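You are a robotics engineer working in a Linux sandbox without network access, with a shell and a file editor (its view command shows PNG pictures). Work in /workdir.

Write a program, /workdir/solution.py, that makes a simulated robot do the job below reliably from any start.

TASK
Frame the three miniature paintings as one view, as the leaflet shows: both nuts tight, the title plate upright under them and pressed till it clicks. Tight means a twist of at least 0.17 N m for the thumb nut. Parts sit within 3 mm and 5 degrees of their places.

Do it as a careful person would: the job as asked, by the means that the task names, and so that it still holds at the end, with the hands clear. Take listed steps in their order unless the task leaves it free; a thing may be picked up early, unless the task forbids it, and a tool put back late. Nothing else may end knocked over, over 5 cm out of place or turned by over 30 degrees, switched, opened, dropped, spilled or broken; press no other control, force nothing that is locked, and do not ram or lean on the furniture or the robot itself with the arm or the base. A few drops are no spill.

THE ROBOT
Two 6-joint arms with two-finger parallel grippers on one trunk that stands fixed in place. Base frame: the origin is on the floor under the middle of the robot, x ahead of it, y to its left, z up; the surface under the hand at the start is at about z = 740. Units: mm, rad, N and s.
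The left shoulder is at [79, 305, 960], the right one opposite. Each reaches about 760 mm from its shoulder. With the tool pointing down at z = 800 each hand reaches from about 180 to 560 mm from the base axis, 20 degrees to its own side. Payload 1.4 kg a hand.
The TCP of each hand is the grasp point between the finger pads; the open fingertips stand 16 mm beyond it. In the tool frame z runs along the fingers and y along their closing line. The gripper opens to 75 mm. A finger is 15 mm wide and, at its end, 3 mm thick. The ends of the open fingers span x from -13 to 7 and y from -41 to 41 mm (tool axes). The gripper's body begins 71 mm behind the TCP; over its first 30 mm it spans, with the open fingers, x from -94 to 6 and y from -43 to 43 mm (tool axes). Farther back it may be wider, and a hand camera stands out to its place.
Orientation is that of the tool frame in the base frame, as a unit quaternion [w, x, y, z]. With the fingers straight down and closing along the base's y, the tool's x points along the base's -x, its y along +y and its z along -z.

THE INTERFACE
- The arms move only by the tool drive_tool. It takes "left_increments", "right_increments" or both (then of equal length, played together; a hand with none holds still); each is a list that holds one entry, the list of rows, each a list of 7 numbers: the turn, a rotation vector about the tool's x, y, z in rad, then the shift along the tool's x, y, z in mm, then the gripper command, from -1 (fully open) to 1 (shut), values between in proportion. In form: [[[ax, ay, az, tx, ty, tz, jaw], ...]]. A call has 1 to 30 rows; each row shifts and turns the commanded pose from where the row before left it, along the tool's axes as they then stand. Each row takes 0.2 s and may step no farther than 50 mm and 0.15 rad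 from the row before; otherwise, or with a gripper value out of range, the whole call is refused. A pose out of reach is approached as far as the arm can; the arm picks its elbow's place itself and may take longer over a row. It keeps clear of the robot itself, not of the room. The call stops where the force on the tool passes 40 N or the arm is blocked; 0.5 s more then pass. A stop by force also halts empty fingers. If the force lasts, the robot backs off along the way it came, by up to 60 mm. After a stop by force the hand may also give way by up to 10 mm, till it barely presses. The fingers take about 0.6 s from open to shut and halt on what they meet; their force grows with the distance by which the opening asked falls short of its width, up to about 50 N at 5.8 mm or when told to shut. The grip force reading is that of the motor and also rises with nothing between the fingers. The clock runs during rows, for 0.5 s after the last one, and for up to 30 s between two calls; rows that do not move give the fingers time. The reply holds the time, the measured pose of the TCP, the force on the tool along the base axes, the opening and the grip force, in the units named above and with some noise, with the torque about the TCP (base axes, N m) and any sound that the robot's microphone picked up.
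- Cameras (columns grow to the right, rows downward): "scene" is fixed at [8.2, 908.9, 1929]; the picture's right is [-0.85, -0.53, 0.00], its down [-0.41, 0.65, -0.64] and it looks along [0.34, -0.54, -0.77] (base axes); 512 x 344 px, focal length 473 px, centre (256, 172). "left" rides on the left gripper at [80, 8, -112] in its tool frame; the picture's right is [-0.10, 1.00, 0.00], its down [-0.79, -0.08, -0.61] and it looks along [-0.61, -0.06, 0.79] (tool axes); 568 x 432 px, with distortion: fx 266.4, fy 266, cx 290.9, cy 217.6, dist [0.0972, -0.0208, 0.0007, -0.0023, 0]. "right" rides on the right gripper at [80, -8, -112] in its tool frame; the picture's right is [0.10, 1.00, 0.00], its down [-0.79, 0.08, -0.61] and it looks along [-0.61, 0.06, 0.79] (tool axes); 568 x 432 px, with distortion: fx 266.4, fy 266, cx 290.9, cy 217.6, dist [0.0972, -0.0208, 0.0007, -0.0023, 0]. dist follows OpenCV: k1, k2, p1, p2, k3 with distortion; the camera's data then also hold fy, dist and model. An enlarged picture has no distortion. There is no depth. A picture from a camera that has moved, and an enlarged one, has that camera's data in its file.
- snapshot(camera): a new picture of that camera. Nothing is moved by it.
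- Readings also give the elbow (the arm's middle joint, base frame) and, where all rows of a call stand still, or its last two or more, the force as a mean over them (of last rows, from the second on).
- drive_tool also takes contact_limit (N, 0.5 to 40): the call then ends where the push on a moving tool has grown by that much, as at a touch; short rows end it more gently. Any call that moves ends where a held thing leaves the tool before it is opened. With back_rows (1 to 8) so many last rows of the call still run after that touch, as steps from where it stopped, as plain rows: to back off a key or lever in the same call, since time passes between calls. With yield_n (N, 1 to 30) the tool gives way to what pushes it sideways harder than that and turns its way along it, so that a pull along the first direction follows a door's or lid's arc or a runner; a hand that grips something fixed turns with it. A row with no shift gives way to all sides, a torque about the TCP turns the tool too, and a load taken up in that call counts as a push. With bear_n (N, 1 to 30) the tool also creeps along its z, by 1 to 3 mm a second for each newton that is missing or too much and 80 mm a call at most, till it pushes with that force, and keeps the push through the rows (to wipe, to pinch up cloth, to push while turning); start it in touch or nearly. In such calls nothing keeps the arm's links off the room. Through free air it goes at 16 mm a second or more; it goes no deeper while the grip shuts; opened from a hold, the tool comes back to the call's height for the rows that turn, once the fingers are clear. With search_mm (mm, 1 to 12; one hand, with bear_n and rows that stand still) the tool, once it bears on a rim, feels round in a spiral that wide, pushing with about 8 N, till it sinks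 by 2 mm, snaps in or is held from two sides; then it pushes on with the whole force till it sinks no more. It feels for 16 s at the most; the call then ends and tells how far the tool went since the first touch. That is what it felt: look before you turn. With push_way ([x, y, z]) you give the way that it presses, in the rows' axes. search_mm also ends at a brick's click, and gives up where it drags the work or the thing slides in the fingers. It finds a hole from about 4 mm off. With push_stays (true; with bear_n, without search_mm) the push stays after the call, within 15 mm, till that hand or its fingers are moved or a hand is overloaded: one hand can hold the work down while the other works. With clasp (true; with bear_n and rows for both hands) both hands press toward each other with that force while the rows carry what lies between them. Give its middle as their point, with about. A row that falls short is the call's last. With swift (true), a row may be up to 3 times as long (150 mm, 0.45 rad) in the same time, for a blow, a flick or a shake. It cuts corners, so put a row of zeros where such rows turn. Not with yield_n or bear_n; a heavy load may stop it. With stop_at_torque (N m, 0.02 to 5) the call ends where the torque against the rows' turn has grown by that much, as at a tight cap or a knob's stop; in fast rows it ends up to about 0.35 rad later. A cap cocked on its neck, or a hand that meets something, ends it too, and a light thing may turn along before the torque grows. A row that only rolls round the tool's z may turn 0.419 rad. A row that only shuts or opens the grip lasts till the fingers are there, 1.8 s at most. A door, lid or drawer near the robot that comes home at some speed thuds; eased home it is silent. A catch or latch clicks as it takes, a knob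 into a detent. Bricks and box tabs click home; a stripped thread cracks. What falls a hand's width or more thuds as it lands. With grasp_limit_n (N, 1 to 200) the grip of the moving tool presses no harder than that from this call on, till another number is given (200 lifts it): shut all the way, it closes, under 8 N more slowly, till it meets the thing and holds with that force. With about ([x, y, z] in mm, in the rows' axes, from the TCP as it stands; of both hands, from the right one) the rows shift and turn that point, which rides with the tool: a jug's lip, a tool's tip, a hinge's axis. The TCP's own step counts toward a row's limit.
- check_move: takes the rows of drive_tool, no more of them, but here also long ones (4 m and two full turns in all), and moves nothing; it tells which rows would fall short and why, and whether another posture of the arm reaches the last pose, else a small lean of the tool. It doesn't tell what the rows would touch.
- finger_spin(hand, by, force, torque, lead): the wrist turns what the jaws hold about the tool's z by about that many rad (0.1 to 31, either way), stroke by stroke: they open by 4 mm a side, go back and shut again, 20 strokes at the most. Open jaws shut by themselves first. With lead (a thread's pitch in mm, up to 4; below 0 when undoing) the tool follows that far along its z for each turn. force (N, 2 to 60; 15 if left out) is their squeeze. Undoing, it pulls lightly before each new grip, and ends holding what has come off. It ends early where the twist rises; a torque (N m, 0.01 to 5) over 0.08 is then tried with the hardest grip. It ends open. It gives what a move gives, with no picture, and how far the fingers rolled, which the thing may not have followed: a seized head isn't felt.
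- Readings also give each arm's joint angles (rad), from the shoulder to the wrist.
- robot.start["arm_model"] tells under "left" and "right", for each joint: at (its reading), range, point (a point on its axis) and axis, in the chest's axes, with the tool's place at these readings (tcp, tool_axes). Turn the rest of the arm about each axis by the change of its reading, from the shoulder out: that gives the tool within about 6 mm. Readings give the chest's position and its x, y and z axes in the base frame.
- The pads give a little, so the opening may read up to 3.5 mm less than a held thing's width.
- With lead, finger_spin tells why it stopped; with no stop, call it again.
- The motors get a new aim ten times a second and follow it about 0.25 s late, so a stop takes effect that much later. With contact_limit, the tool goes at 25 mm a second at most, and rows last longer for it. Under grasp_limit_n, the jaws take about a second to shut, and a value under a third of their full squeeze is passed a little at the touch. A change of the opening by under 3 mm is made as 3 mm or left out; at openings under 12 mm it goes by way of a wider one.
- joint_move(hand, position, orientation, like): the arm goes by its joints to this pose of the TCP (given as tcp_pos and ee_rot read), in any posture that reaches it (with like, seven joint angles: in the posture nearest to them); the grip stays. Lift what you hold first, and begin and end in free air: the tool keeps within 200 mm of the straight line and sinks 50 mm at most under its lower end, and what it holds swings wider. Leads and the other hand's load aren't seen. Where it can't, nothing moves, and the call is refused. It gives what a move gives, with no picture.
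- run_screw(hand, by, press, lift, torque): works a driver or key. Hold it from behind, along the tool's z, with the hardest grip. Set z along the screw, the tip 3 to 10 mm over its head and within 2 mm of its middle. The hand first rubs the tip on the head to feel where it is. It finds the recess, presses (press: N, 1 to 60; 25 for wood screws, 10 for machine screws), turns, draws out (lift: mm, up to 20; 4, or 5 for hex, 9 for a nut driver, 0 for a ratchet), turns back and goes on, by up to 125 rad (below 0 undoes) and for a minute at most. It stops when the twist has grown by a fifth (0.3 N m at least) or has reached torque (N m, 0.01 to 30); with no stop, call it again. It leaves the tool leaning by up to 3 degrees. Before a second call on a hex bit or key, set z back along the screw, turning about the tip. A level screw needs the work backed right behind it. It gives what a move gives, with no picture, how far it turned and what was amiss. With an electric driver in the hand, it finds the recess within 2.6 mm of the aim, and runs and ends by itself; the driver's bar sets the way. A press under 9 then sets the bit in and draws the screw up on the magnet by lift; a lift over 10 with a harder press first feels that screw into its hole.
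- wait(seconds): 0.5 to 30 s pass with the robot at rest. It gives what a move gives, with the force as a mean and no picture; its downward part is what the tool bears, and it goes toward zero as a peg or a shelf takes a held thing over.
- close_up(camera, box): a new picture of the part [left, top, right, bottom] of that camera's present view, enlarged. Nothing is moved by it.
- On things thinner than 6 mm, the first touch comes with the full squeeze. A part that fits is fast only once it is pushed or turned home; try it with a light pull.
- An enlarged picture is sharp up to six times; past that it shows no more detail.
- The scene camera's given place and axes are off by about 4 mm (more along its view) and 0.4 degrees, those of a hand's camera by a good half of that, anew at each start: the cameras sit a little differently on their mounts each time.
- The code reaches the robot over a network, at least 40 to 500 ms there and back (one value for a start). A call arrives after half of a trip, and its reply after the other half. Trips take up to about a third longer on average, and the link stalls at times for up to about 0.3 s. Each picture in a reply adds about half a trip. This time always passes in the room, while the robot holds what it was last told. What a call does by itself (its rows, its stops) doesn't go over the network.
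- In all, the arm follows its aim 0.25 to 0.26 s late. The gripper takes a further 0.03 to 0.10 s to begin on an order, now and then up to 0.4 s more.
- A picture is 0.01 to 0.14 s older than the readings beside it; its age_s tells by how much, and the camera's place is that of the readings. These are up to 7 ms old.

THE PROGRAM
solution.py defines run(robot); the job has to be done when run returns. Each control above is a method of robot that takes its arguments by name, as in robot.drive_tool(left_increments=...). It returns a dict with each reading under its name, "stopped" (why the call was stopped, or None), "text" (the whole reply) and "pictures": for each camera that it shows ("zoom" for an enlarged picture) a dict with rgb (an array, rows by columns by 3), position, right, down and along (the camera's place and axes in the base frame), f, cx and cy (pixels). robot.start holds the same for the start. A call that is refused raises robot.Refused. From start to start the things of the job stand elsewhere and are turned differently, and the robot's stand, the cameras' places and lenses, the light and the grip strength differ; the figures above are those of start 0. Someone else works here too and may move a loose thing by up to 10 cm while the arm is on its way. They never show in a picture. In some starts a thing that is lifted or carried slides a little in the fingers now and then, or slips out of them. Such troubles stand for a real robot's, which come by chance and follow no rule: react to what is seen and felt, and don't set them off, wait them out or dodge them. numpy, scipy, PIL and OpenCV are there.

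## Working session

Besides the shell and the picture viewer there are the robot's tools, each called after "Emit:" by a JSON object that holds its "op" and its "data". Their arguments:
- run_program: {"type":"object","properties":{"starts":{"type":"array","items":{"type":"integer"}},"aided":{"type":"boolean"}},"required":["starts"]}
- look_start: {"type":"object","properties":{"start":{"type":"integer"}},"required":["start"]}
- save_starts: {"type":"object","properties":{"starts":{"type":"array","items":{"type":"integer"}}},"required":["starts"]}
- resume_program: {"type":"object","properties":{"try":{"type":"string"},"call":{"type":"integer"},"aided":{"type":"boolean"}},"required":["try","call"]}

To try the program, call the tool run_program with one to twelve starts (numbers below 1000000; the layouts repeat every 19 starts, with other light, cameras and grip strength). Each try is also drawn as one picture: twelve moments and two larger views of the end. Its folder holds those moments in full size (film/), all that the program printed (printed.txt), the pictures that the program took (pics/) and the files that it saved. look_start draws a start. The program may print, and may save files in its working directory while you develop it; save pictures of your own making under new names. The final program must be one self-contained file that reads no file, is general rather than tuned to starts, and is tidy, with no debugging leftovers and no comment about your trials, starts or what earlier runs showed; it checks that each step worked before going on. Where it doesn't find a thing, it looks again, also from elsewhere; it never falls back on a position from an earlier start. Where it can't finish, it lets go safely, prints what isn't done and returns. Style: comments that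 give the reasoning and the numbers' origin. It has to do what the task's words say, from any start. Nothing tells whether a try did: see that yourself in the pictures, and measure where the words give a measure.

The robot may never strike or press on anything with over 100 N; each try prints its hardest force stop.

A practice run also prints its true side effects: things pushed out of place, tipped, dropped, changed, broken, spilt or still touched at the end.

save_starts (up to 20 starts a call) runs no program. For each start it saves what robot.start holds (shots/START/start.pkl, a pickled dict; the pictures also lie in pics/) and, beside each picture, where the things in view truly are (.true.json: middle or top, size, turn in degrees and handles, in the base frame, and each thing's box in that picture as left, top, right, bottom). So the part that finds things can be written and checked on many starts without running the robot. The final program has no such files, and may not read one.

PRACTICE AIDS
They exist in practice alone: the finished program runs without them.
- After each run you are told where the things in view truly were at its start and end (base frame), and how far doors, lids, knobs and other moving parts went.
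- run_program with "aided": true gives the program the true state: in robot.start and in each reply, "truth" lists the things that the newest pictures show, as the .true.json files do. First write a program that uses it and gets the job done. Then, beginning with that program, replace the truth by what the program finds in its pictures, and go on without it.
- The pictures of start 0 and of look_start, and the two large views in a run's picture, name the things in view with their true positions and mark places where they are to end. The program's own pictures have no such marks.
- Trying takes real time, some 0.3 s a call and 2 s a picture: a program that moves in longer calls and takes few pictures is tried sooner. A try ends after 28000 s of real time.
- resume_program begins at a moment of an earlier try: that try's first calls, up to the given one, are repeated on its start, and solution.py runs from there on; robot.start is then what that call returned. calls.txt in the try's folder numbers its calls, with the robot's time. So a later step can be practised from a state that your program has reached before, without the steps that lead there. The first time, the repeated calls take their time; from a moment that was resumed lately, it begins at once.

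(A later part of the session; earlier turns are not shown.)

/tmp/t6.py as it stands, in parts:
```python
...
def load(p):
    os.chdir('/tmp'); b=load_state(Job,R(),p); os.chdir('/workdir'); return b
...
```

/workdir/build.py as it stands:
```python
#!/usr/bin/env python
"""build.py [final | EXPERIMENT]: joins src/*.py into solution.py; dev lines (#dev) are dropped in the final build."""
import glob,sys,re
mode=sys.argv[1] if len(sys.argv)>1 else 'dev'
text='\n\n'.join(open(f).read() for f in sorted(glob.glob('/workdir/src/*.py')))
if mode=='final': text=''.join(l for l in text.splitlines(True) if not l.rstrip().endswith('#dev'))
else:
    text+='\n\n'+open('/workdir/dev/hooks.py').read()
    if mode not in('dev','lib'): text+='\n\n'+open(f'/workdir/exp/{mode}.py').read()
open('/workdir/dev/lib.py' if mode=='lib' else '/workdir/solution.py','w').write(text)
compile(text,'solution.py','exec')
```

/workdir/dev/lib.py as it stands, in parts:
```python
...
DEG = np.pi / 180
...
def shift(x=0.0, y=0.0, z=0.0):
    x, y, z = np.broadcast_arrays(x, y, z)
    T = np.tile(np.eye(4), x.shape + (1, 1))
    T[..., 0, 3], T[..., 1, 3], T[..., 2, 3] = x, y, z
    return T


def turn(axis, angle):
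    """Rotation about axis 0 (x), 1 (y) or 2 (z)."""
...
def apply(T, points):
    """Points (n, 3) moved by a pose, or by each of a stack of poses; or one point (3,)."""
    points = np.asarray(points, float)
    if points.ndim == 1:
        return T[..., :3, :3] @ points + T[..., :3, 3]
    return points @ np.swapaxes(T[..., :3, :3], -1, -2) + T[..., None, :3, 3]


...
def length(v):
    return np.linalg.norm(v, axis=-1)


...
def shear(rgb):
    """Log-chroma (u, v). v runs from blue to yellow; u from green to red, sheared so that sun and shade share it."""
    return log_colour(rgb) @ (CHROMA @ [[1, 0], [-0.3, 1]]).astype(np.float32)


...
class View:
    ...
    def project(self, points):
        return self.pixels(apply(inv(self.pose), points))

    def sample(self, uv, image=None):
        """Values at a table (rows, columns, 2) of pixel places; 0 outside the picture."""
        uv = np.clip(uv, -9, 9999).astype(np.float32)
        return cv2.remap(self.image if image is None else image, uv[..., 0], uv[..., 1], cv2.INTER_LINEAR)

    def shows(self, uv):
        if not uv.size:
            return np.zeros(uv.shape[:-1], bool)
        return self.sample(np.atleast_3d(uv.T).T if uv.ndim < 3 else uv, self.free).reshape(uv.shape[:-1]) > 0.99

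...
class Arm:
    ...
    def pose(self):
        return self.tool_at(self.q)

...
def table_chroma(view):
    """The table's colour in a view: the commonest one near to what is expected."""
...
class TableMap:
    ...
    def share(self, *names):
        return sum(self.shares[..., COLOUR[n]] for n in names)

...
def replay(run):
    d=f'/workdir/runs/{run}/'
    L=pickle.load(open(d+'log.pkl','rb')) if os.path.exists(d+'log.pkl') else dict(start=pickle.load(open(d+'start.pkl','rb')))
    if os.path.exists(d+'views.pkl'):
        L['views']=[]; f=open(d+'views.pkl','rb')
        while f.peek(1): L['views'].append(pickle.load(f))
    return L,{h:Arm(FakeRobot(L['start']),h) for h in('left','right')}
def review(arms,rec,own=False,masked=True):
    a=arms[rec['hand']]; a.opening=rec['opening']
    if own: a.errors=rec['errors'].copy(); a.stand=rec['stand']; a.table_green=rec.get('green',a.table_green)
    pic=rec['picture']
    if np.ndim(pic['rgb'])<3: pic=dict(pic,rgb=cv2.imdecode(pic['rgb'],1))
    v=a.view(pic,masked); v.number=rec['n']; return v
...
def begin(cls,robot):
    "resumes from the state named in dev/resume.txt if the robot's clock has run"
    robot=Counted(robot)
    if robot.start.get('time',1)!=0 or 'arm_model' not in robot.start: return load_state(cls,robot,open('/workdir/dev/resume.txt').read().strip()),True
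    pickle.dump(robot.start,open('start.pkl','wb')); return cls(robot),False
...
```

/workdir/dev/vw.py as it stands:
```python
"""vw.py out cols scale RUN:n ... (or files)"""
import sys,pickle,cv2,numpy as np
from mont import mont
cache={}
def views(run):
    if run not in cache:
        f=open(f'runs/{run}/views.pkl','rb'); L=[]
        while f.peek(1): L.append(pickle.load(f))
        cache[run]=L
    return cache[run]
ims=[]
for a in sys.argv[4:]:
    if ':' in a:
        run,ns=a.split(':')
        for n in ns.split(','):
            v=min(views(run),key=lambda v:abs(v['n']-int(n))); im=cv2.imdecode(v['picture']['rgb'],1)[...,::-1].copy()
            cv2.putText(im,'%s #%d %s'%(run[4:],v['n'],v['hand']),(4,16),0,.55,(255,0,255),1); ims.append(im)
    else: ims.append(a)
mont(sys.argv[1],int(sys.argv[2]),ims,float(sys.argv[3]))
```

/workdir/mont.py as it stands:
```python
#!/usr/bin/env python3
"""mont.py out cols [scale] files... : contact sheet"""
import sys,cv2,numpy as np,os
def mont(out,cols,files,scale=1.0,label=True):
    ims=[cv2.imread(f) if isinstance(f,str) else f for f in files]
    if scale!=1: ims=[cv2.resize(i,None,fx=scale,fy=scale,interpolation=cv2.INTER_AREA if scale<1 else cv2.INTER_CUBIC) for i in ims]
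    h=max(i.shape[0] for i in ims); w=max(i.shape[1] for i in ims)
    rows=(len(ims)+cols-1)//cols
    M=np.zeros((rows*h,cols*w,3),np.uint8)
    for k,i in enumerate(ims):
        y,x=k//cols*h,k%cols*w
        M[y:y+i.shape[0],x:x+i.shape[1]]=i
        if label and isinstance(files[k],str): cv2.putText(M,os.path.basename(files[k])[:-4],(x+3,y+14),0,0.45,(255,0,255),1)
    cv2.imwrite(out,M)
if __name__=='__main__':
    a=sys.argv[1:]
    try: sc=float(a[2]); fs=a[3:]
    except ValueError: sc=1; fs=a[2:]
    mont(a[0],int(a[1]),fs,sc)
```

```bash
cd /workdir; export OMP_NUM_THREADS=1 OPENBLAS_NUM_THREADS=1; ./py dev/vw.py /tmp/m.png 3 0.9 041_start136:4,6,9,11,13,16; grep -n "find\|likely" runs/041_start136/log.txt | head -50 | cut -c1-150
```

```text
53: 139 #42 find plain rail 0.61 [424.4 222.9 -0.5 | 0.0 -0.3 177.0]
54: 145 #42 find marked rail 0.55 [-440.2 118.8 0.5 | 0.0 -0.1 170.8]
55: 147 #42 find yellow painting 0.81 [-282.8 -165.5 0.1 | 0.0 -0.0 44.9]
56: 150 #42 find plate 0.72 [296.4 -132.3 -0.1 | -0.1 0.1 31.7]
57: 152 #42 find blue painting 0.76 [103.2 -219.6 0.7 | 0.0 -0.0 105.8]
58: 154 #42 find green painting 0.72 [-155.4 -131.8 -0.2 | 0.1 -0.0 -51.7]
59: 157 #42 find left rail 0.69 [293.5 -10.2 0.4 | 0.0 -0.1 65.1]
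60: 159 #42 find right rail 0.00 False
61: 159 #42 find left nut 0.62 [-277.6 -0.9 0.1 | -0.1 -0.0 -0.2]
62: 159 #42 find right nut 0.58 [-344.1 18.2 0.5 | -0.2 0.2 -1.0]
77: 219 #67 find plain rail 0.61 [-436.6 120.4 -1.2 | 0.1 0.1 170.6]
78: 221 #67 find marked rail 0.60 [429.7 221.1 -0.1 | 0.1 -0.1 176.1]
79: 223 #67 find yellow painting 0.83 [-282.8 -165.6 0.1 | 0.0 0.0 44.9]
80: 224 #67 find plate 0.71 [296.4 -132.3 -0.1 | -0.1 0.1 31.7]
81: 225 #67 find blue painting 0.72 [103.2 -219.6 0.7 | 0.0 -0.0 105.8]
82: 226 #67 find green painting 0.73 [-155.4 -131.8 -0.2 | 0.1 -0.0 -51.7]
83: 227 #67 find left rail 0.72 [292.7 -8.9 -0.2 | -0.0 0.1 65.5]
84: 229 #67 find right rail 0.00 False
85: 229 #67 find left nut 0.60 [-277.6 -0.9 0.1 | -0.1 -0.0 -0.2]
86: 229 #67 find right nut 0.58 [-344.6 18.5 0.4 | -0.1 0.1 3.8]
251: 606 #210 likely 0.39 [432.2 223.6 0.0 | 0.0 0.0 175.3]
255: 621 #214 likely 0.34 [419.7 201.1 0.0 | 0.0 0.0 178.0]
256: 621 #214 likely 0.16 [624.7 96.1 0.0 | 0.0 0.0 93.0]
265: 652 #222 likely 0.78 [419.3 86.8 0.0 | 0.0 0.0 2.7]
269: 676 #226 likely 0.24 [579.3 119.3 0.0 | 0.0 0.0 15.9]
270: 676 #226 likely 0.22 [289.3 104.3 0.0 | 0.0 0.0 167.3]
372: 988 #324 likely 0.22 [667.5 -32.5 0.0 | 0.0 0.0 92.6]
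376:1004 #328 likely 0.18 [662.5 -137.5 0.0 | 0.0 0.0 74.0]
377:1004 #328 likely 0.15 [647.5 -102.5 0.0 | 0.0 0.0 92.6]
385:1032 #341 likely 0.20 [-665.0 -82.5 0.0 | 0.0 0.0 92.6]
389:1045 #345 likely 0.17 [-685.0 -145.0 0.0 | 0.0 0.0 61.7]
393:1059 #349 likely 0.17 [-665.0 -190.0 0.0 | 0.0 0.0 92.6]
404:1104 #366 likely 0.20 [655.0 -80.0 0.0 | 0.0 0.0 92.6]
408:1120 #370 likely 0.19 [655.0 -202.5 0.0 | 0.0 0.0 92.6]
412:1138 #374 likely 0.19 [682.5 -70.0 0.0 | 0.0 0.0 92.6]
435:1222 #413 likely 0.21 [677.5 -147.5 0.0 | 0.0 0.0 92.6]
439:1236 #417 likely 0.20 [-655.0 347.5 0.0 | 0.0 0.0 92.6]
440:1236 #417 likely 0.19 [662.5 85.0 0.0 | 0.0 0.0 74.0]
448:1261 #430 likely 0.18 [-667.5 -150.0 0.0 | 0.0 0.0 92.6]
452:1273 #434 likely 0.16 [-690.0 -147.5 0.0 | 0.0 0.0 67.9]
453:1273 #434 likely 0.15 [-687.5 -200.0 0.0 | 0.0 0.0 61.7]
461:1301 #447 likely 0.21 [655.0 27.5 0.0 | 0.0 0.0 92.6]
465:1316 #451 likely 0.20 [657.5 -105.0 0.0 | 0.0 0.0 92.6]
469:1335 #455 likely 0.19 [657.5 -217.5 0.0 | 0.0 0.0 92.6]
492:1417 #494 likely 0.19 [660.0 7.5 0.0 | 0.0 0.0 92.6]
493:1417 #494 likely 0.16 [662.5 112.5 0.0 | 0.0 0.0 80.2]
494:1417 #494 likely 0.12 [-542.5 457.5 0.0 | 0.0 0.0 0.0]
502:1440 #507 likely 0.19 [-667.5 -87.5 0.0 | 0.0 0.0 92.6]
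506:1450 #511 likely 0.17 [-690.0 -77.5 0.0 | 0.0 0.0 67.9]
510:1462 #515 likely 0.16 [-687.5 -130.0 0.0 | 0.0 0.0 123.4]
```

View /tmp/m.png

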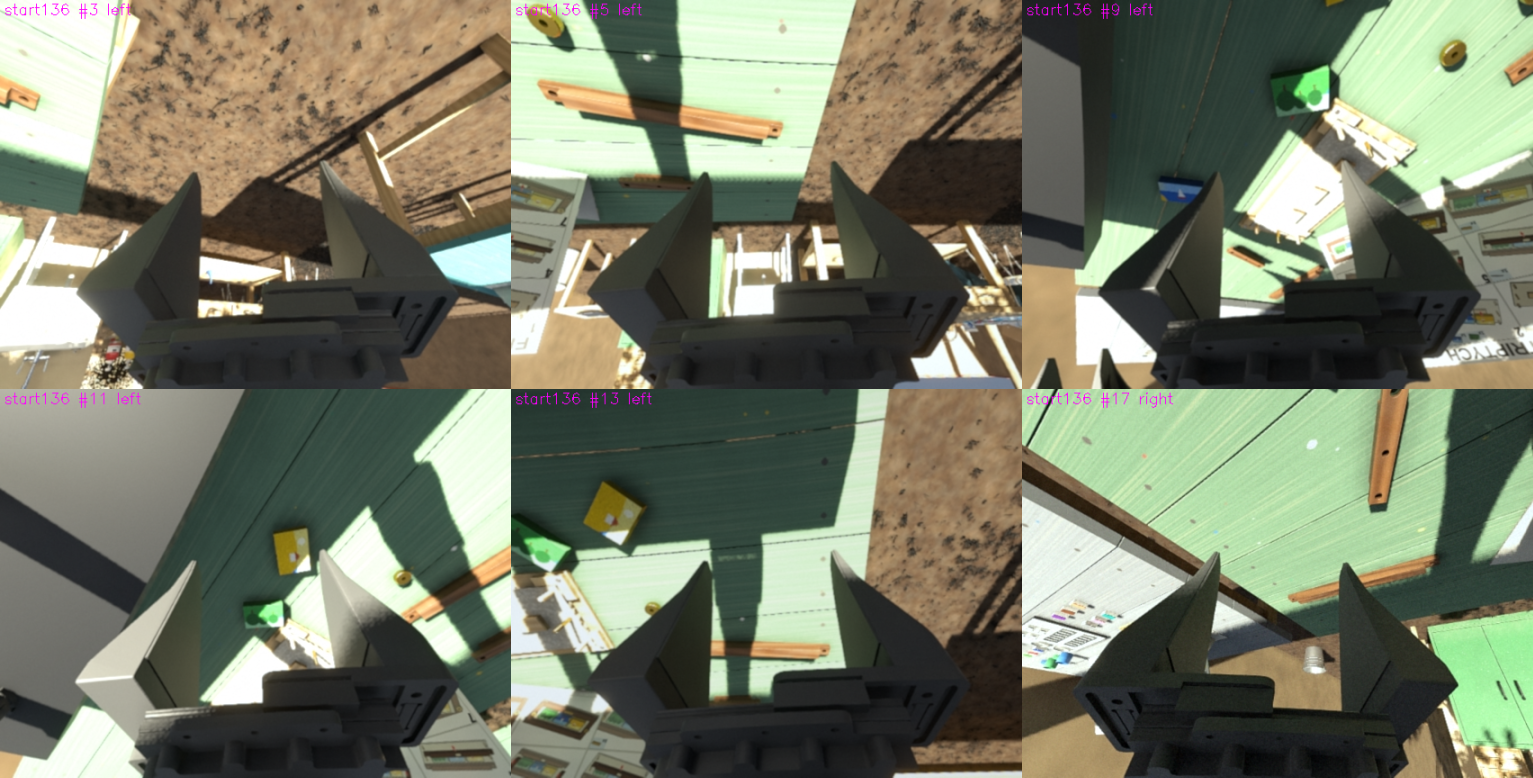

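```bash
cd /workdir; export OMP_NUM_THREADS=1 OPENBLAS_NUM_THREADS=1; ./build.py lib; sed -n 1,110p src/c_vision.py; cat > /tmp/u1.py <<'E'
import sys; sys.path.insert(0,'/workdir/dev')
from lib import *
L,arms=replay('041_start136')
R=[r for r in L['views'] if r['n']<70 and r['n']>0]
last={h:[r for r in L['views'] if r['hand']==h and 70<r['n']<200][:1] for h in arms}
S=pickle.load(open(sorted(__import__('glob').glob('runs/041_start136/state/*'))[0],'rb'))
for a,d in zip(arms.values(),S['arms']): a.__dict__.update(d)
V=[review(arms,r) for r in R]
T=shift(-366,280)@turn(2,85*DEG)
print(S['leaflet'][:3,3])
for v in V:
    for yaw in (85,):
        P=apply(shift(-366,280)@turn(2,yaw*DEG),[(0,0,15)])
        uv=v.project(P); ray=P-v.pose[:3,3]
        if v.shows(uv)[0] or (0<uv[0,0]<568 and 0<uv[0,1]<432): print(v.number,v.arm.name,uv.round(),v.shows(uv),(-ray[0,2]/length(ray[0])).round(2),length(ray[0]).round(),v.sample(uv).round(),(shear(v.sample(uv))-table_chroma(v)).round(2))
tm=TableMap(V)
im=np.dstack([tm.share('blue'),tm.share('table'),tm.share('rail')])[::-1]*255
cv2.imwrite('/tmp/m.png',cv2.resize(im.clip(0,255).astype(np.uint8),None,fx=2,fy=2,interpolation=0))
E
./py /tmp/u1.py
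```

```text
# ---------------------------------------------------------------------------------------------
# Seeing. A thing is a union of convex solids. Its pose is found by laying the edges that it
# should show over the picture and sliding them onto the colour steps that are there.

# Typical colours in even light. Only the direction of a step between two of them is used, in
# log-chroma, which a camera's colour cast and exposure leave alone. None: colour not foreseeable.
PAINTS = dict(table=(112, 160, 135), wood=(228, 197, 145), card=(208, 205, 197), rail=(130, 80, 60),
              brass=(160, 130, 35), steel=(170, 175, 185), white=(235, 235, 235), yellow=(245, 210, 60),
              blue=(50, 110, 210), green=(50, 160, 65), sky=None, hole=None, mirror=None, finger=None)
PAINT = {name: i for i, name in enumerate(PAINTS)}
CHROMA = unit(np.array([[1, -1, 0], [0.5, 0.5, -1]])).T


def log_colour(rgb):
    return np.log(np.asarray(rgb, np.float32) + 20)  # the offset keeps the grain of dark pixels small


def shear(rgb):
    """Log-chroma (u, v). v runs from blue to yellow; u from green to red, sheared so that sun and shade share it."""
    return log_colour(rgb) @ (CHROMA @ [[1, 0], [-0.3, 1]]).astype(np.float32)


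TINT = np.array([log_colour(c) @ CHROMA if c else (np.nan, np.nan) for c in PAINTS.values()])
WARM = [PAINT[name] for name in ('wood', 'card', 'rail')]  # these never look as green as the table


class Solid:
    """The convex hull of some points. Each edge is kept with the normals of its two faces."""

    def __init__(self, points, paint):
        points = np.array(points, float)
        hull = ConvexHull(points)
        self.paint, self.volume = paint, hull.volume
        self.points = points[hull.vertices]
        self.planes = hull.equations[np.unique(hull.equations.round(4) + 0.0, axis=0, return_index=True)[1]]
        self.middle = (points.min(0) + points.max(0)) / 2
        self.radius = length(points - self.middle).max()
        found = []
        for i, (corners, beside) in enumerate(zip(hull.simplices, hull.neighbors)):
            for k in range(3):
                a, b = hull.equations[i, :3], hull.equations[beside[k], :3]
                if beside[k] > i and a @ b < 0.9999:
                    found.append([points[corners[k - 1]], points[corners[k - 2]], a, b])
        self.edges = np.array(found).reshape(-1, 4, 3)


def box(x, y, size, low, high, paint, bevel=0.0):
    levels = (low, 0), (high - bevel, 0), (high, bevel)
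    return Solid([(x + i * (size[0] / 2 - b), y + j * (size[1] / 2 - b), z)
                  for z, b in levels for i in (-1, 1) for j in (-1, 1)], paint)


def peg(x, y, widths, levels, paint, sides=16):
    """A round solid that has these widths, or this one, at these heights."""
    radii = np.broadcast_to(widths, len(levels)) / (1 + np.cos(np.pi / sides))  # the polygon's mean radius is the circle's
    return Solid([(x + r * np.cos(a), y + r * np.sin(a), z)
                  for r, z in zip(radii, levels) for a in np.arange(sides) * 2 * np.pi / sides], paint)


def block(low, high):
    """A box to keep clear of: its pose and half its size."""
    return shift(*np.add(low, high) / 2), np.subtract(high, low) / 2


class Shape:
    def __init__(self, solids, blocks=None):
        self.solids = solids
        self.blocks = blocks or [block(s.points.min(0), s.points.max(0)) for s in solids if np.ptp(s.points[:, 2]) > 2]
        self.edges = np.concatenate([s.edges for s in solids])
        self.points = np.concatenate([s.points for s in solids])
        self.centre = np.average([s.middle for s in solids], 0, [s.volume for s in solids])
        self.low, self.high = self.points.min(0), self.points.max(0)
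        self.corners = np.array(list(itertools.product(*zip(self.low, self.high))))


def cast(rays, bodies):
    """Distance, paint, normal and body number of what unit rays from the origin hit first.
    Behind all bodies lies the table."""
    n = len(rays)
    distance, paint = np.full(n, 1e6), np.full(n, PAINT['table'])
    normal, body = np.zeros((n, 3)), np.full(n, -1)
    for number, (shape, T) in enumerate(bodies):
        origin, ways = inv(T)[:3, 3], rays @ T[:3, :3]
        for solid in shape.solids:
            to = solid.middle - origin
            i = np.flatnonzero(to @ to - (ways @ to) ** 2 < solid.radius ** 2)
            if not len(i):
                continue
            rate = ways[i] @ solid.planes[:, :3].T + 1e-12
            t = -(solid.planes[:, :3] @ origin + solid.planes[:, 3]) / rate
            entries = np.where(rate < 0, t, -1e9)
            face, entry = entries.argmax(1), entries.max(1)
            hit = (entry < np.where(rate > 0, t, 1e9).min(1)) & (entry > 0) & (entry < distance[i])
            i = i[hit]
            distance[i], paint[i], body[i] = entry[hit], PAINT[solid.paint], number
            normal[i] = solid.planes[face[hit], :3] @ T[:3, :3].T
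    return distance, paint, normal, body


class View:
    """A picture, the pose of its camera, and a mask of what the gripper hides."""

    def __init__(self, picture, arm=None):
        self.picture, self.arm = picture, arm
        rgb = np.asarray(picture['rgb'])
        self.height, self.width = rgb.shape[:2]
        self.f = picture['f']
        self.image = cv2.GaussianBlur(rgb.astype(np.float32), (0, 0), 0.7)
        self.free = np.ones(rgb.shape[:2], np.float32)
        # In the sun, colours burn out channel by channel, at a level that differs between pictures.
[-50.7  193.46  -0.39]
5 left [[167. 205.]] [ True] 0.55 517.0 [[[71. 57. 42.]]] [[[0.15 0.17]]]
7 left [[392. 191.]] [ True] 0.56 502.0 [[[49. 36. 27.]]] [[[0.22 0.12]]]
11 left [[563. 282.]] [ True] 0.52 670.0 [[[76. 63. 51.]]] [[[0.22 0.19]]]
13 left [[245. 352.]] [False] 0.55 638.0 [[[44. 43. 40.]]] [[[0.16 0.05]]]
14 left [[105. 368.]] [False] 0.55 638.0 [[[48. 49. 48.]]] [[[ 0.12 -0.04]]]
21 right [[344. 252.]] [ True] 0.45 605.0 [[[36. 26. 19.]]] [[[0.23 0.1 ]]]
23 right [[138. 250.]] [False] 0.46 640.0 [[[47. 50. 43.]]] [[[0.11 0.04]]]
25 right [[166. 379.]] [False] 0.46 747.0 [[[37. 40. 40.]]] [[[ 0.13 -0.02]]]
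27 right [[506. 380.]] [False] 0.45 776.0 [[[48. 36. 27.]]] [[[0.22 0.19]]]
35 right [[ 78. 370.]] [False] 0.3 743.0 [[[35. 39. 37.]]] [[[ 0.11 -0.01]]]
46 left [[ 51. 168.]] [ True] 0.48 615.0 [[[59. 48. 34.]]] [[[0.16 0.19]]]
48 left [[293. 155.]] [ True] 0.57 466.0 [[[65. 51. 38.]]] [[[0.18 0.15]]]
54 left [[390. 269.]] [False] 0.54 613.0 [[[75. 77. 64.]]] [[[0.11 0.09]]]
61 right [[453. 186.]] [ True] 0.43 618.0 [[[36. 26. 19.]]] [[[0.23 0.11]]]
63 right [[237. 185.]] [ True] 0.45 575.0 [[[42. 33. 21.]]] [[[0.18 0.18]]]
67 right [[317. 312.]] [False] 0.46 721.0 [[[51. 39. 27.]]] [[[0.21 0.25]]]
```

View /tmp/m.png

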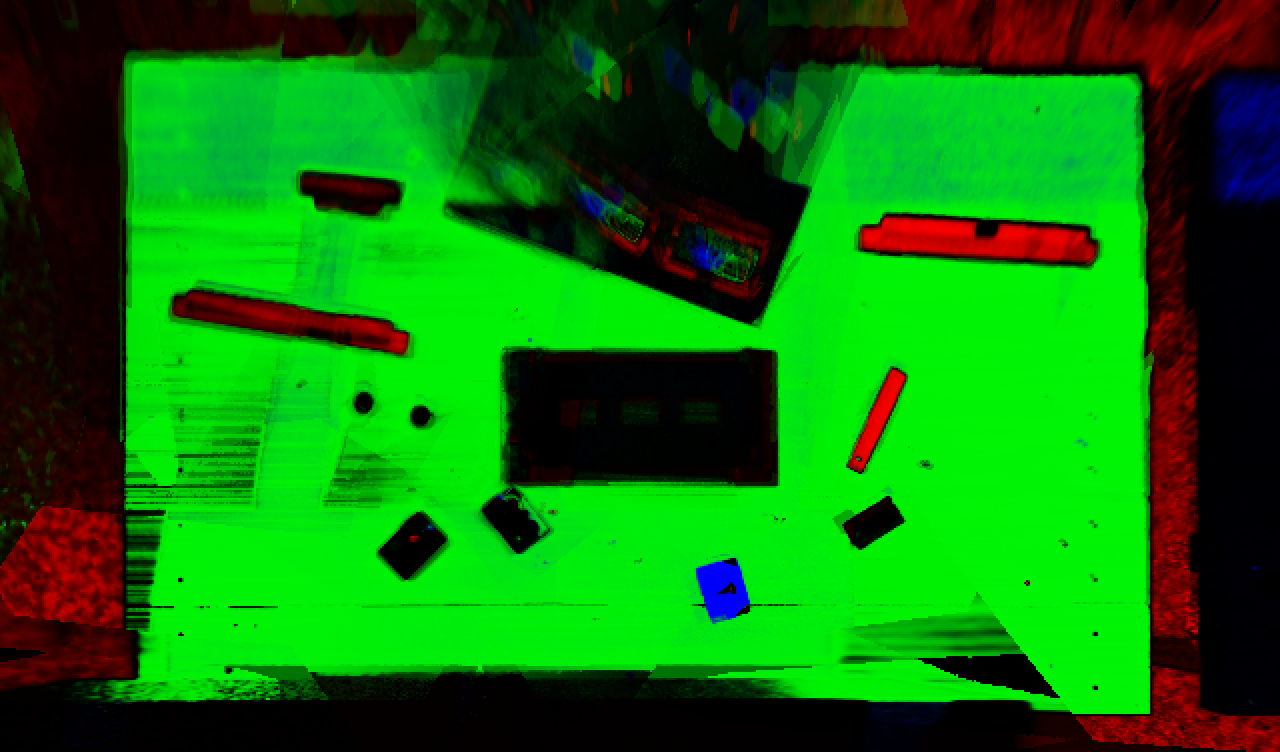

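```bash
cd /workdir; for d in runs/03[3-7]_* runs/04*; do [ -f $d/log.txt ] || continue; l=$(grep " find " $d/log.txt | tail -10 | awk '{for(i=4;i<=NF;i++) if($i ~ /^0\.[0-9][0-9]$/){printf "%s ", substr($i,2); break}}'); n=$(grep -c " find " $d/log.txt); [ -n "$l" ] && echo "$(basename $d) $n $l"; done
cat > /tmp/u2.py <<'E'
import glob,re
# rise after a failed try that was measured
for f in sorted(glob.glob('runs/03[1-9]*/log.txt')+glob.glob('runs/04*/log.txt')):
    L=open(f).read().split('\n'); name=''
    for i,l in enumerate(L):
        if '=====' in l: name=l.split('=====')[1]
        if ' heights ' in l:
            nxt=[x for x in L[i+1:i+5]]
            g=[x for x in nxt if 'to goal' in x]
            if g and not any('SEATED' in x or 'stroke' in x for x in nxt):
                felt=[x for x in L[i-5:i] if ' felt ' in x]
                print(f[5:-8],name,felt and felt[-1].split('felt')[1][:8],l.split('heights')[1][:70],'->',g[0].split('goal')[1][:22])
E
./py /tmp/u2.py
```

```text
034_start100 10 .63 .61 .86 .71 .60 .78 .66 .63 .61 .60 
034_start101 10 .79 .74 .91 .75 .72 .81 .83 .76 .69 .65 
034_start102 10 .70 .66 .81 .71 .69 .75 .75 .67 .73 .65 
034_start103 10 .78 .73 .92 .69 .66 .79 .79 .68 .64 .61 
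035_start38 10 .60 .59 .67 .51 .77 .49 .64 .54 .60 .55 
035_start40 10 .67 .54 .84 .72 .81 .75 .70 .56 .70 .70 
035_start45 10 .68 .59 .61 .57 .63 .75 .70 .67 .67 .64 
035_start46 10 .77 .71 .91 .67 .68 .78 .76 .67 .69 .67 
035_start48 10 .73 .64 .68 .66 .71 .77 .68 .65 .69 .64 
035_start50 20 .50 .49 .80 .69 .38 .74 .79 .70 .62 .64 
035_start58 10 .75 .64 .76 .71 .76 .81 .62 .57 .71 .62 
035_start59 20 .50 .42 .64 .59 .71 .73 .66 .54 .59 .56 
035_start61 10 .72 .54 .90 .78 .82 .79 .70 .69 .71 .65 
035_start64 10 .75 .64 .90 .79 .75 .78 .77 .62 .71 .68 
035_start70 10 .71 .60 .84 .64 .80 .82 .67 .61 .60 .53 
035_start74 10 .83 .73 .85 .76 .76 .77 .72 .57 .69 .61 
036_start45 10 .69 .60 .68 .61 .64 .74 .71 .66 .67 .63 
036_start59 20 .50 .42 .63 .58 .70 .74 .65 .55 .59 .55 
036_start62 10 .67 .56 .85 .72 .73 .74 .72 .56 .68 .66 
036_start74 10 .84 .73 .85 .75 .77 .77 .72 .57 .70 .64 
036_start76 10 .69 .58 .66 .47 .75 .72 .64 .62 .69 .64 
036_start77 10 .72 .65 .81 .66 .80 .82 .63 .52 .69 .64 
036_start78 10 .77 .60 .78 .71 .74 .82 .72 .71 .70 .67 
036_start79 10 .73 .58 .86 .73 .76 .78 .71 .58 .69 .68 
036_start85 10 .66 .53 .66 .64 .71 .77 .80 .67 .64 .60 
036_start86 10 .75 .61 .72 .65 .69 .76 .73 .67 .65 .60 
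036_start88 10 .66 .49 .83 .64 .68 .82 .71 .69 .68 .63 
036_start89 10 .69 .62 .91 .79 .86 .82 .72 .66 .68 .68 
037_start105 10 .77 .66 .79 .67 .82 .78 .73 .73 .73 .69 
037_start106 10 .85 .66 .85 .69 .77 .81 .72 .72 .73 .67 
037_start107 10 .68 .67 .90 .75 .71 .83 .81 .76 .68 .68 
037_start108 10 .79 .73 .86 .73 .84 .78 .78 .64 .74 .73 
037_start109 10 .64 .62 .94 .77 .75 .83 .70 .70 .72 .71 
037_start110 10 .70 .59 .89 .73 .71 .81 .68 .64 .71 .70 
040_start111 10 .74 .66 .75 .64 .73 .75 .74 .69 .71 .67 
040_start112 10 .87 .77 .94 .71 .74 .82 .79 .74 .71 .69 
040_start113 10 .81 .71 .83 .74 .75 .75 .73 .67 .71 .69 
040_start114 10 .72 .63 .74 .70 .75 .74 .71 .66 .68 .67 
040_start115 10 .82 .66 .94 .70 .77 .84 .71 .66 .71 .56 
040_start116 10 .73 .64 .83 .77 .78 .79 .75 .70 .68 .66 
040_start117 10 .85 .67 .89 .76 .74 .86 .70 .69 .73 .70 
040_start118 10 .69 .57 .74 .60 .65 .68 .52 .52 .65 .64 
040_start88 10 .67 .48 .84 .66 .68 .83 .71 .69 .68 .63 
040_start90 10 .75 .59 .67 .66 .65 .81 .75 .54 .69 .64 
040_start91 10 .80 .68 .88 .76 .74 .81 .66 .66 .74 .69 
040_start94 10 .71 .66 .85 .77 .74 .70 .66 .50 .62 .61 
041_start113 10 .81 .71 .84 .73 .75 .74 .72 .69 .71 .70 
041_start126 10 .71 .68 .89 .78 .80 .84 .82 .77 .68 .67 
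041_start132 10 .82 .71 .77 .75 .75 .71 .68 .46 .69 .66 
041_start134 10 .77 .68 .72 .68 .77 .84 .63 .56 .71 .65 
041_start135 10 .77 .63 .83 .79 .81 .78 .81 .69 .71 .71 
041_start136 20 .61 .60 .83 .71 .72 .73 .72 .00 .60 .58 
041_start137 10 .67 .49 .89 .73 .80 .79 .67 .63 .70 .63 
041_start141 20 .62 .56 .68 .59 .38 .81 .56 .53 .73 .60 
041_start145 10 .70 .63 .90 .76 .80 .82 .84 .72 .67 .64 
041_start147 10 .73 .67 .92 .74 .76 .78 .83 .74 .74 .73 
041_start151 10 .74 .61 .75 .74 .76 .65 .58 .55 .67 .65 
041_start156 10 .65 .53 .68 .67 .80 .74 .62 .61 .63 .60 
031_start39  yellow painting  1.8 0 T  11.0 [12.34 10.39] TRUE [0.  0.  3.2] yaw -90.0 tilt 0 ->  [0.7 -1.7 6.0 | -1.0 
031_start39  left nut  3.5 0 T  5.7 [5.72] TRUE [ 4.  -2.  13.2] yaw 65.0 tilt 1 ->  [-0.9 -1.9 13.1 | -0.
031_start39  right nut  3.5 0 T  4.8 [4.74] TRUE [ 4.   3.  13.2] yaw 90.0 tilt 1 ->  [-2.1 3.1 6.5 | 0.4 -
031_start39  right nut  3.6 1 T  4.8 [4.79] TRUE [ 3.   2.  13.2] yaw 90.0 tilt 1 ->  [-1.3 3.9 7.1 | 0.8 -
031_start39  right nut  3.6 2 T  5.1 [5.04] TRUE [ 3.   2.  13.2] yaw 90.0 tilt 2 ->  [-1.2 4.7 5.7 | 0.7 0
031_start39  right nut  4.0 3 T  5.5 [5.44] TRUE [ 4.   3.  13.2] yaw 89.0 tilt 1 ->  [-2.9 3.1 7.0 | 0.6 -
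031_start43  right nut  4.3 0 T  4.4 [4.44] TRUE [ 2.   2.  13.2] yaw 105.0 tilt 2 ->  [-0.7 3.5 6.0 | 0.7 -
031_start43  right nut  4.5 1 T  4.6 [4.6] TRUE [ 3.   3.  13.2] yaw 104.0 tilt 3 ->  [-0.5 2.6 5.9 | 0.6 -
031_start43  right nut  4.7 2 T  4.6 [4.56] TRUE [ 2.   2.  13.2] yaw 104.0 tilt 2 ->  [-1.8 1.2 9.0 | 0.1 0
031_start43  right nut  4.4 3 T  4.7 [4.74] TRUE [ 7.   3.  13.2] yaw 103.0 tilt 3 ->  [-5.8 3.5 5.8 | 0.6 0
031_start46  plain rail  14.0 0   23.4 [26.77 11.8 ] TRUE [-16.    9.   23.2] yaw 92.0 tilt 84 ->  [-34.1 9.5 29.4 | 10.
031_start47  right nut  2.9 4 T  4.3 [4.23] TRUE [-10.   -3.    9.2] yaw 64.0 tilt 1 ->  [-4.9 3.8 7.0 | -0.1 
031_start47  right nut  2.9 7 T  5.1 [5.05] TRUE [-7.  -6.  10.2] yaw 64.0 tilt 1 ->  [-5.4 0.7 9.4 | 0.0 0
031_start47  right nut  3.1 9 T  4.2 [4.18] TRUE [-11.   -2.    9.2] yaw 63.0 tilt 1 ->  [-3.9 5.0 8.2 | 0.0 0
031_start49  left nut  3.5 0 T  3.8 [3.78] TRUE [ 3.  -1.  13.2] yaw 25.0 tilt 1 ->  [-1.4 -1.3 7.9 | -0.5
031_start50  right nut  3.0 0 T  4.8 [4.79] TRUE [ 1.   2.  13.2] yaw 86.0 tilt 1 ->  [-0.8 -2.1 7.0 | -0.8
031_start56  right nut  4.3 0 T  5.5 [5.45] TRUE [ 3.  -1.  13.2] yaw 11.0 tilt 2 ->  [-0.1 5.4 6.5 | 0.7 0
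035_start45  left nut  4.3 0 T  6.1 [6.13] TRUE [-3.   3.  13.2] yaw 6.0 tilt 1 ->  [-1.0 2.2 8.6 | -0.0 
035_start45  left nut  5.3 1 T  6.0 [6.02] TRUE [-4.   2.  13.2] yaw 5.0 tilt 0 ->  [-0.4 4.3 11.1 | 0.1 
035_start45  right nut  4.8 0 T  7.3 [7.38] TRUE [-3.   2.  14.2] yaw 101.0 tilt 1 ->  [-2.2 2.5 8.8 | 0.4 0
035_start45  right nut  5.2 1 T  10.4 [10.36] TRUE [-2.   7.  17.2] yaw 101.0 tilt 1 ->  [1.9 3.3 10.8 | 0.1 0
035_start58  right nut  5.3 0 T  6.2 [6.22] TRUE [ 1.   2.  13.2] yaw 51.0 tilt 1 ->  [-0.5 -0.8 8.0 | -0.7
036_start45  right nut  5.1 0 T  8.4 [8.42] TRUE [-3.   2.  15.2] yaw 102.0 tilt 1 ->  [1.3 2.8 12.3 | 0.7 0
036_start45  right nut  5.4 1 T  6.8 [6.87] TRUE [-4.   1.  13.2] yaw 102.0 tilt 0 ->  [-0.9 3.4 9.7 | 0.1 0
036_start45  right nut  4.9 2 T  7.0 [7.] TRUE [-2.   1.  13.2] yaw 103.0 tilt 1 ->  [-2.9 0.5 8.7 | 0.5 0
036_start59  right nut  3.3 0 T  8.5 [8.59] TRUE [ 3.   1.  13.2] yaw -111.0 tilt 4 ->  [-0.9 3.7 10.6 | 0.4 
036_start59  right nut  3.5 1 T  8.9 [9.01] TRUE [ 3.   2.  13.2] yaw -111.0 tilt 3 ->  [-3.4 3.8 11.1 | 1.1 
036_start78  right nut  5.1 0 T  6.6 [6.6] TRUE [ 4.   1.  13.2] yaw -104.0 tilt 1 ->  [-2.6 4.0 6.8 | 0.6 -
036_start79  plate  3.0 0 T  3.0 [3.01 2.98] TRUE [0.  0.  3.2] yaw -90.0 tilt 5 ->  [-7.6 -2.1 1.1 | -0.8
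036_start79  plate  3.2 1 T  3.0 [2.95 2.99] TRUE [0.  0.  3.2] yaw -90.0 tilt 5 ->  [-8.4 -0.9 0.7 | -0.5
040_start115  left rail  1.8 0 T  3.7 [3.09 4.65] TRUE [0.  0.  2.2] yaw 180.0 tilt 0 ->  [0.1 0.5 30.5 | 0.0 0
040_start118  right nut  5.3 0 T  6.8 [6.78] TRUE [ 4.   1.  13.2] yaw -109.0 tilt 1 ->  [1.6 -3.5 6.1 | -0.7 
041_start113  right nut  4.7 7 T  2.2 [2.31] TRUE [0.  0.  6.2] yaw 142.0 tilt 0 ->  [-1.3 -2.0 1.9 | -2.1
041_start113  right nut  1.2 9 T  3.2 [3.21] TRUE [-11.   12.    7.2] yaw 142.0 tilt 2 ->  [10.8 -1.7 3.3 | -0.4
041_start113  right nut  3.8 9 T  5.8 [5.78] TRUE [-1.   0.  13.2] yaw -48.0 tilt 1 ->  [-0.4 -2.6 8.4 | 3.8 
041_start113  right nut  3.7 0 T  4.1 [4.4] TRUE [ 0.   0.  12.2] yaw 111.0 tilt 1 ->  [1.3 -0.2 4.3 | -0.3 
041_start113  right nut  4.4 1 T  5.3 [5.42] TRUE [-1.   0.  13.2] yaw 111.0 tilt 1 ->  [2.0 -0.6 5.8 | 0.2 -
041_start113  right nut  4.2 4 T  4.3 [4.26] TRUE [-1.   0.  13.2] yaw 111.0 tilt 1 ->  [0.7 -0.5 4.6 | 0.4 -
041_start126  left rail  -2.8 0   3.8 [3.81 3.78] TRUE [0.  0.  0.2] yaw 180.0 tilt 0 ->  [-0.1 1.4 30.7 | 0.4 
041_start132  right nut  5.3 0 T  7.6 [7.61] TRUE [-3.  -2.  14.2] yaw -148.0 tilt 0 ->  [-3.9 0.3 9.0 | 0.2 0
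041_start134  left rail  0.2 0 T  2.6 [4.58 1.52] TRUE [0.  1.  1.2] yaw -180.0 tilt 1 ->  [-0.1 -0.1 35.4 | -0.
041_start135  left rail  -1.2 0   3.5 [3.48 3.57] TRUE [-1.  -1.   0.2] yaw 0.0 tilt 0 ->  [1.0 -2.1 31.8 | -0.4
041_start135  left rail  -2.1 1   3.5 [3.5  3.53] TRUE [-1.  -1.   0.2] yaw 0.0 tilt 0 ->  [-0.6 -1.2 29.1 | -0.
041_start137  left rail  -2.0 0   6.9 [9.22 5.74] TRUE [0.  1.  1.2] yaw -180.0 tilt 1 ->  [0.1 1.2 32.8 | 1.1 -
041_start145  right nut  5.3 0 T  6.9 [6.85] TRUE [-4.   0.  13.2] yaw -104.0 tilt 0 ->  [-2.6 2.8 10.7 | 0.3 
041_start145  right nut  4.8 1 T  6.8 [6.83] TRUE [-4.  -1.  13.2] yaw -103.0 tilt 0 ->  [-1.6 2.3 13.3 | 0.1 
041_start151  plain rail  -2.6 0   0.6 [12.86 -3.26] TRUE [0.  0.  9.2] yaw -90.0 tilt 3 ->  [-0.1 -2.4 20.7 | -1.
```

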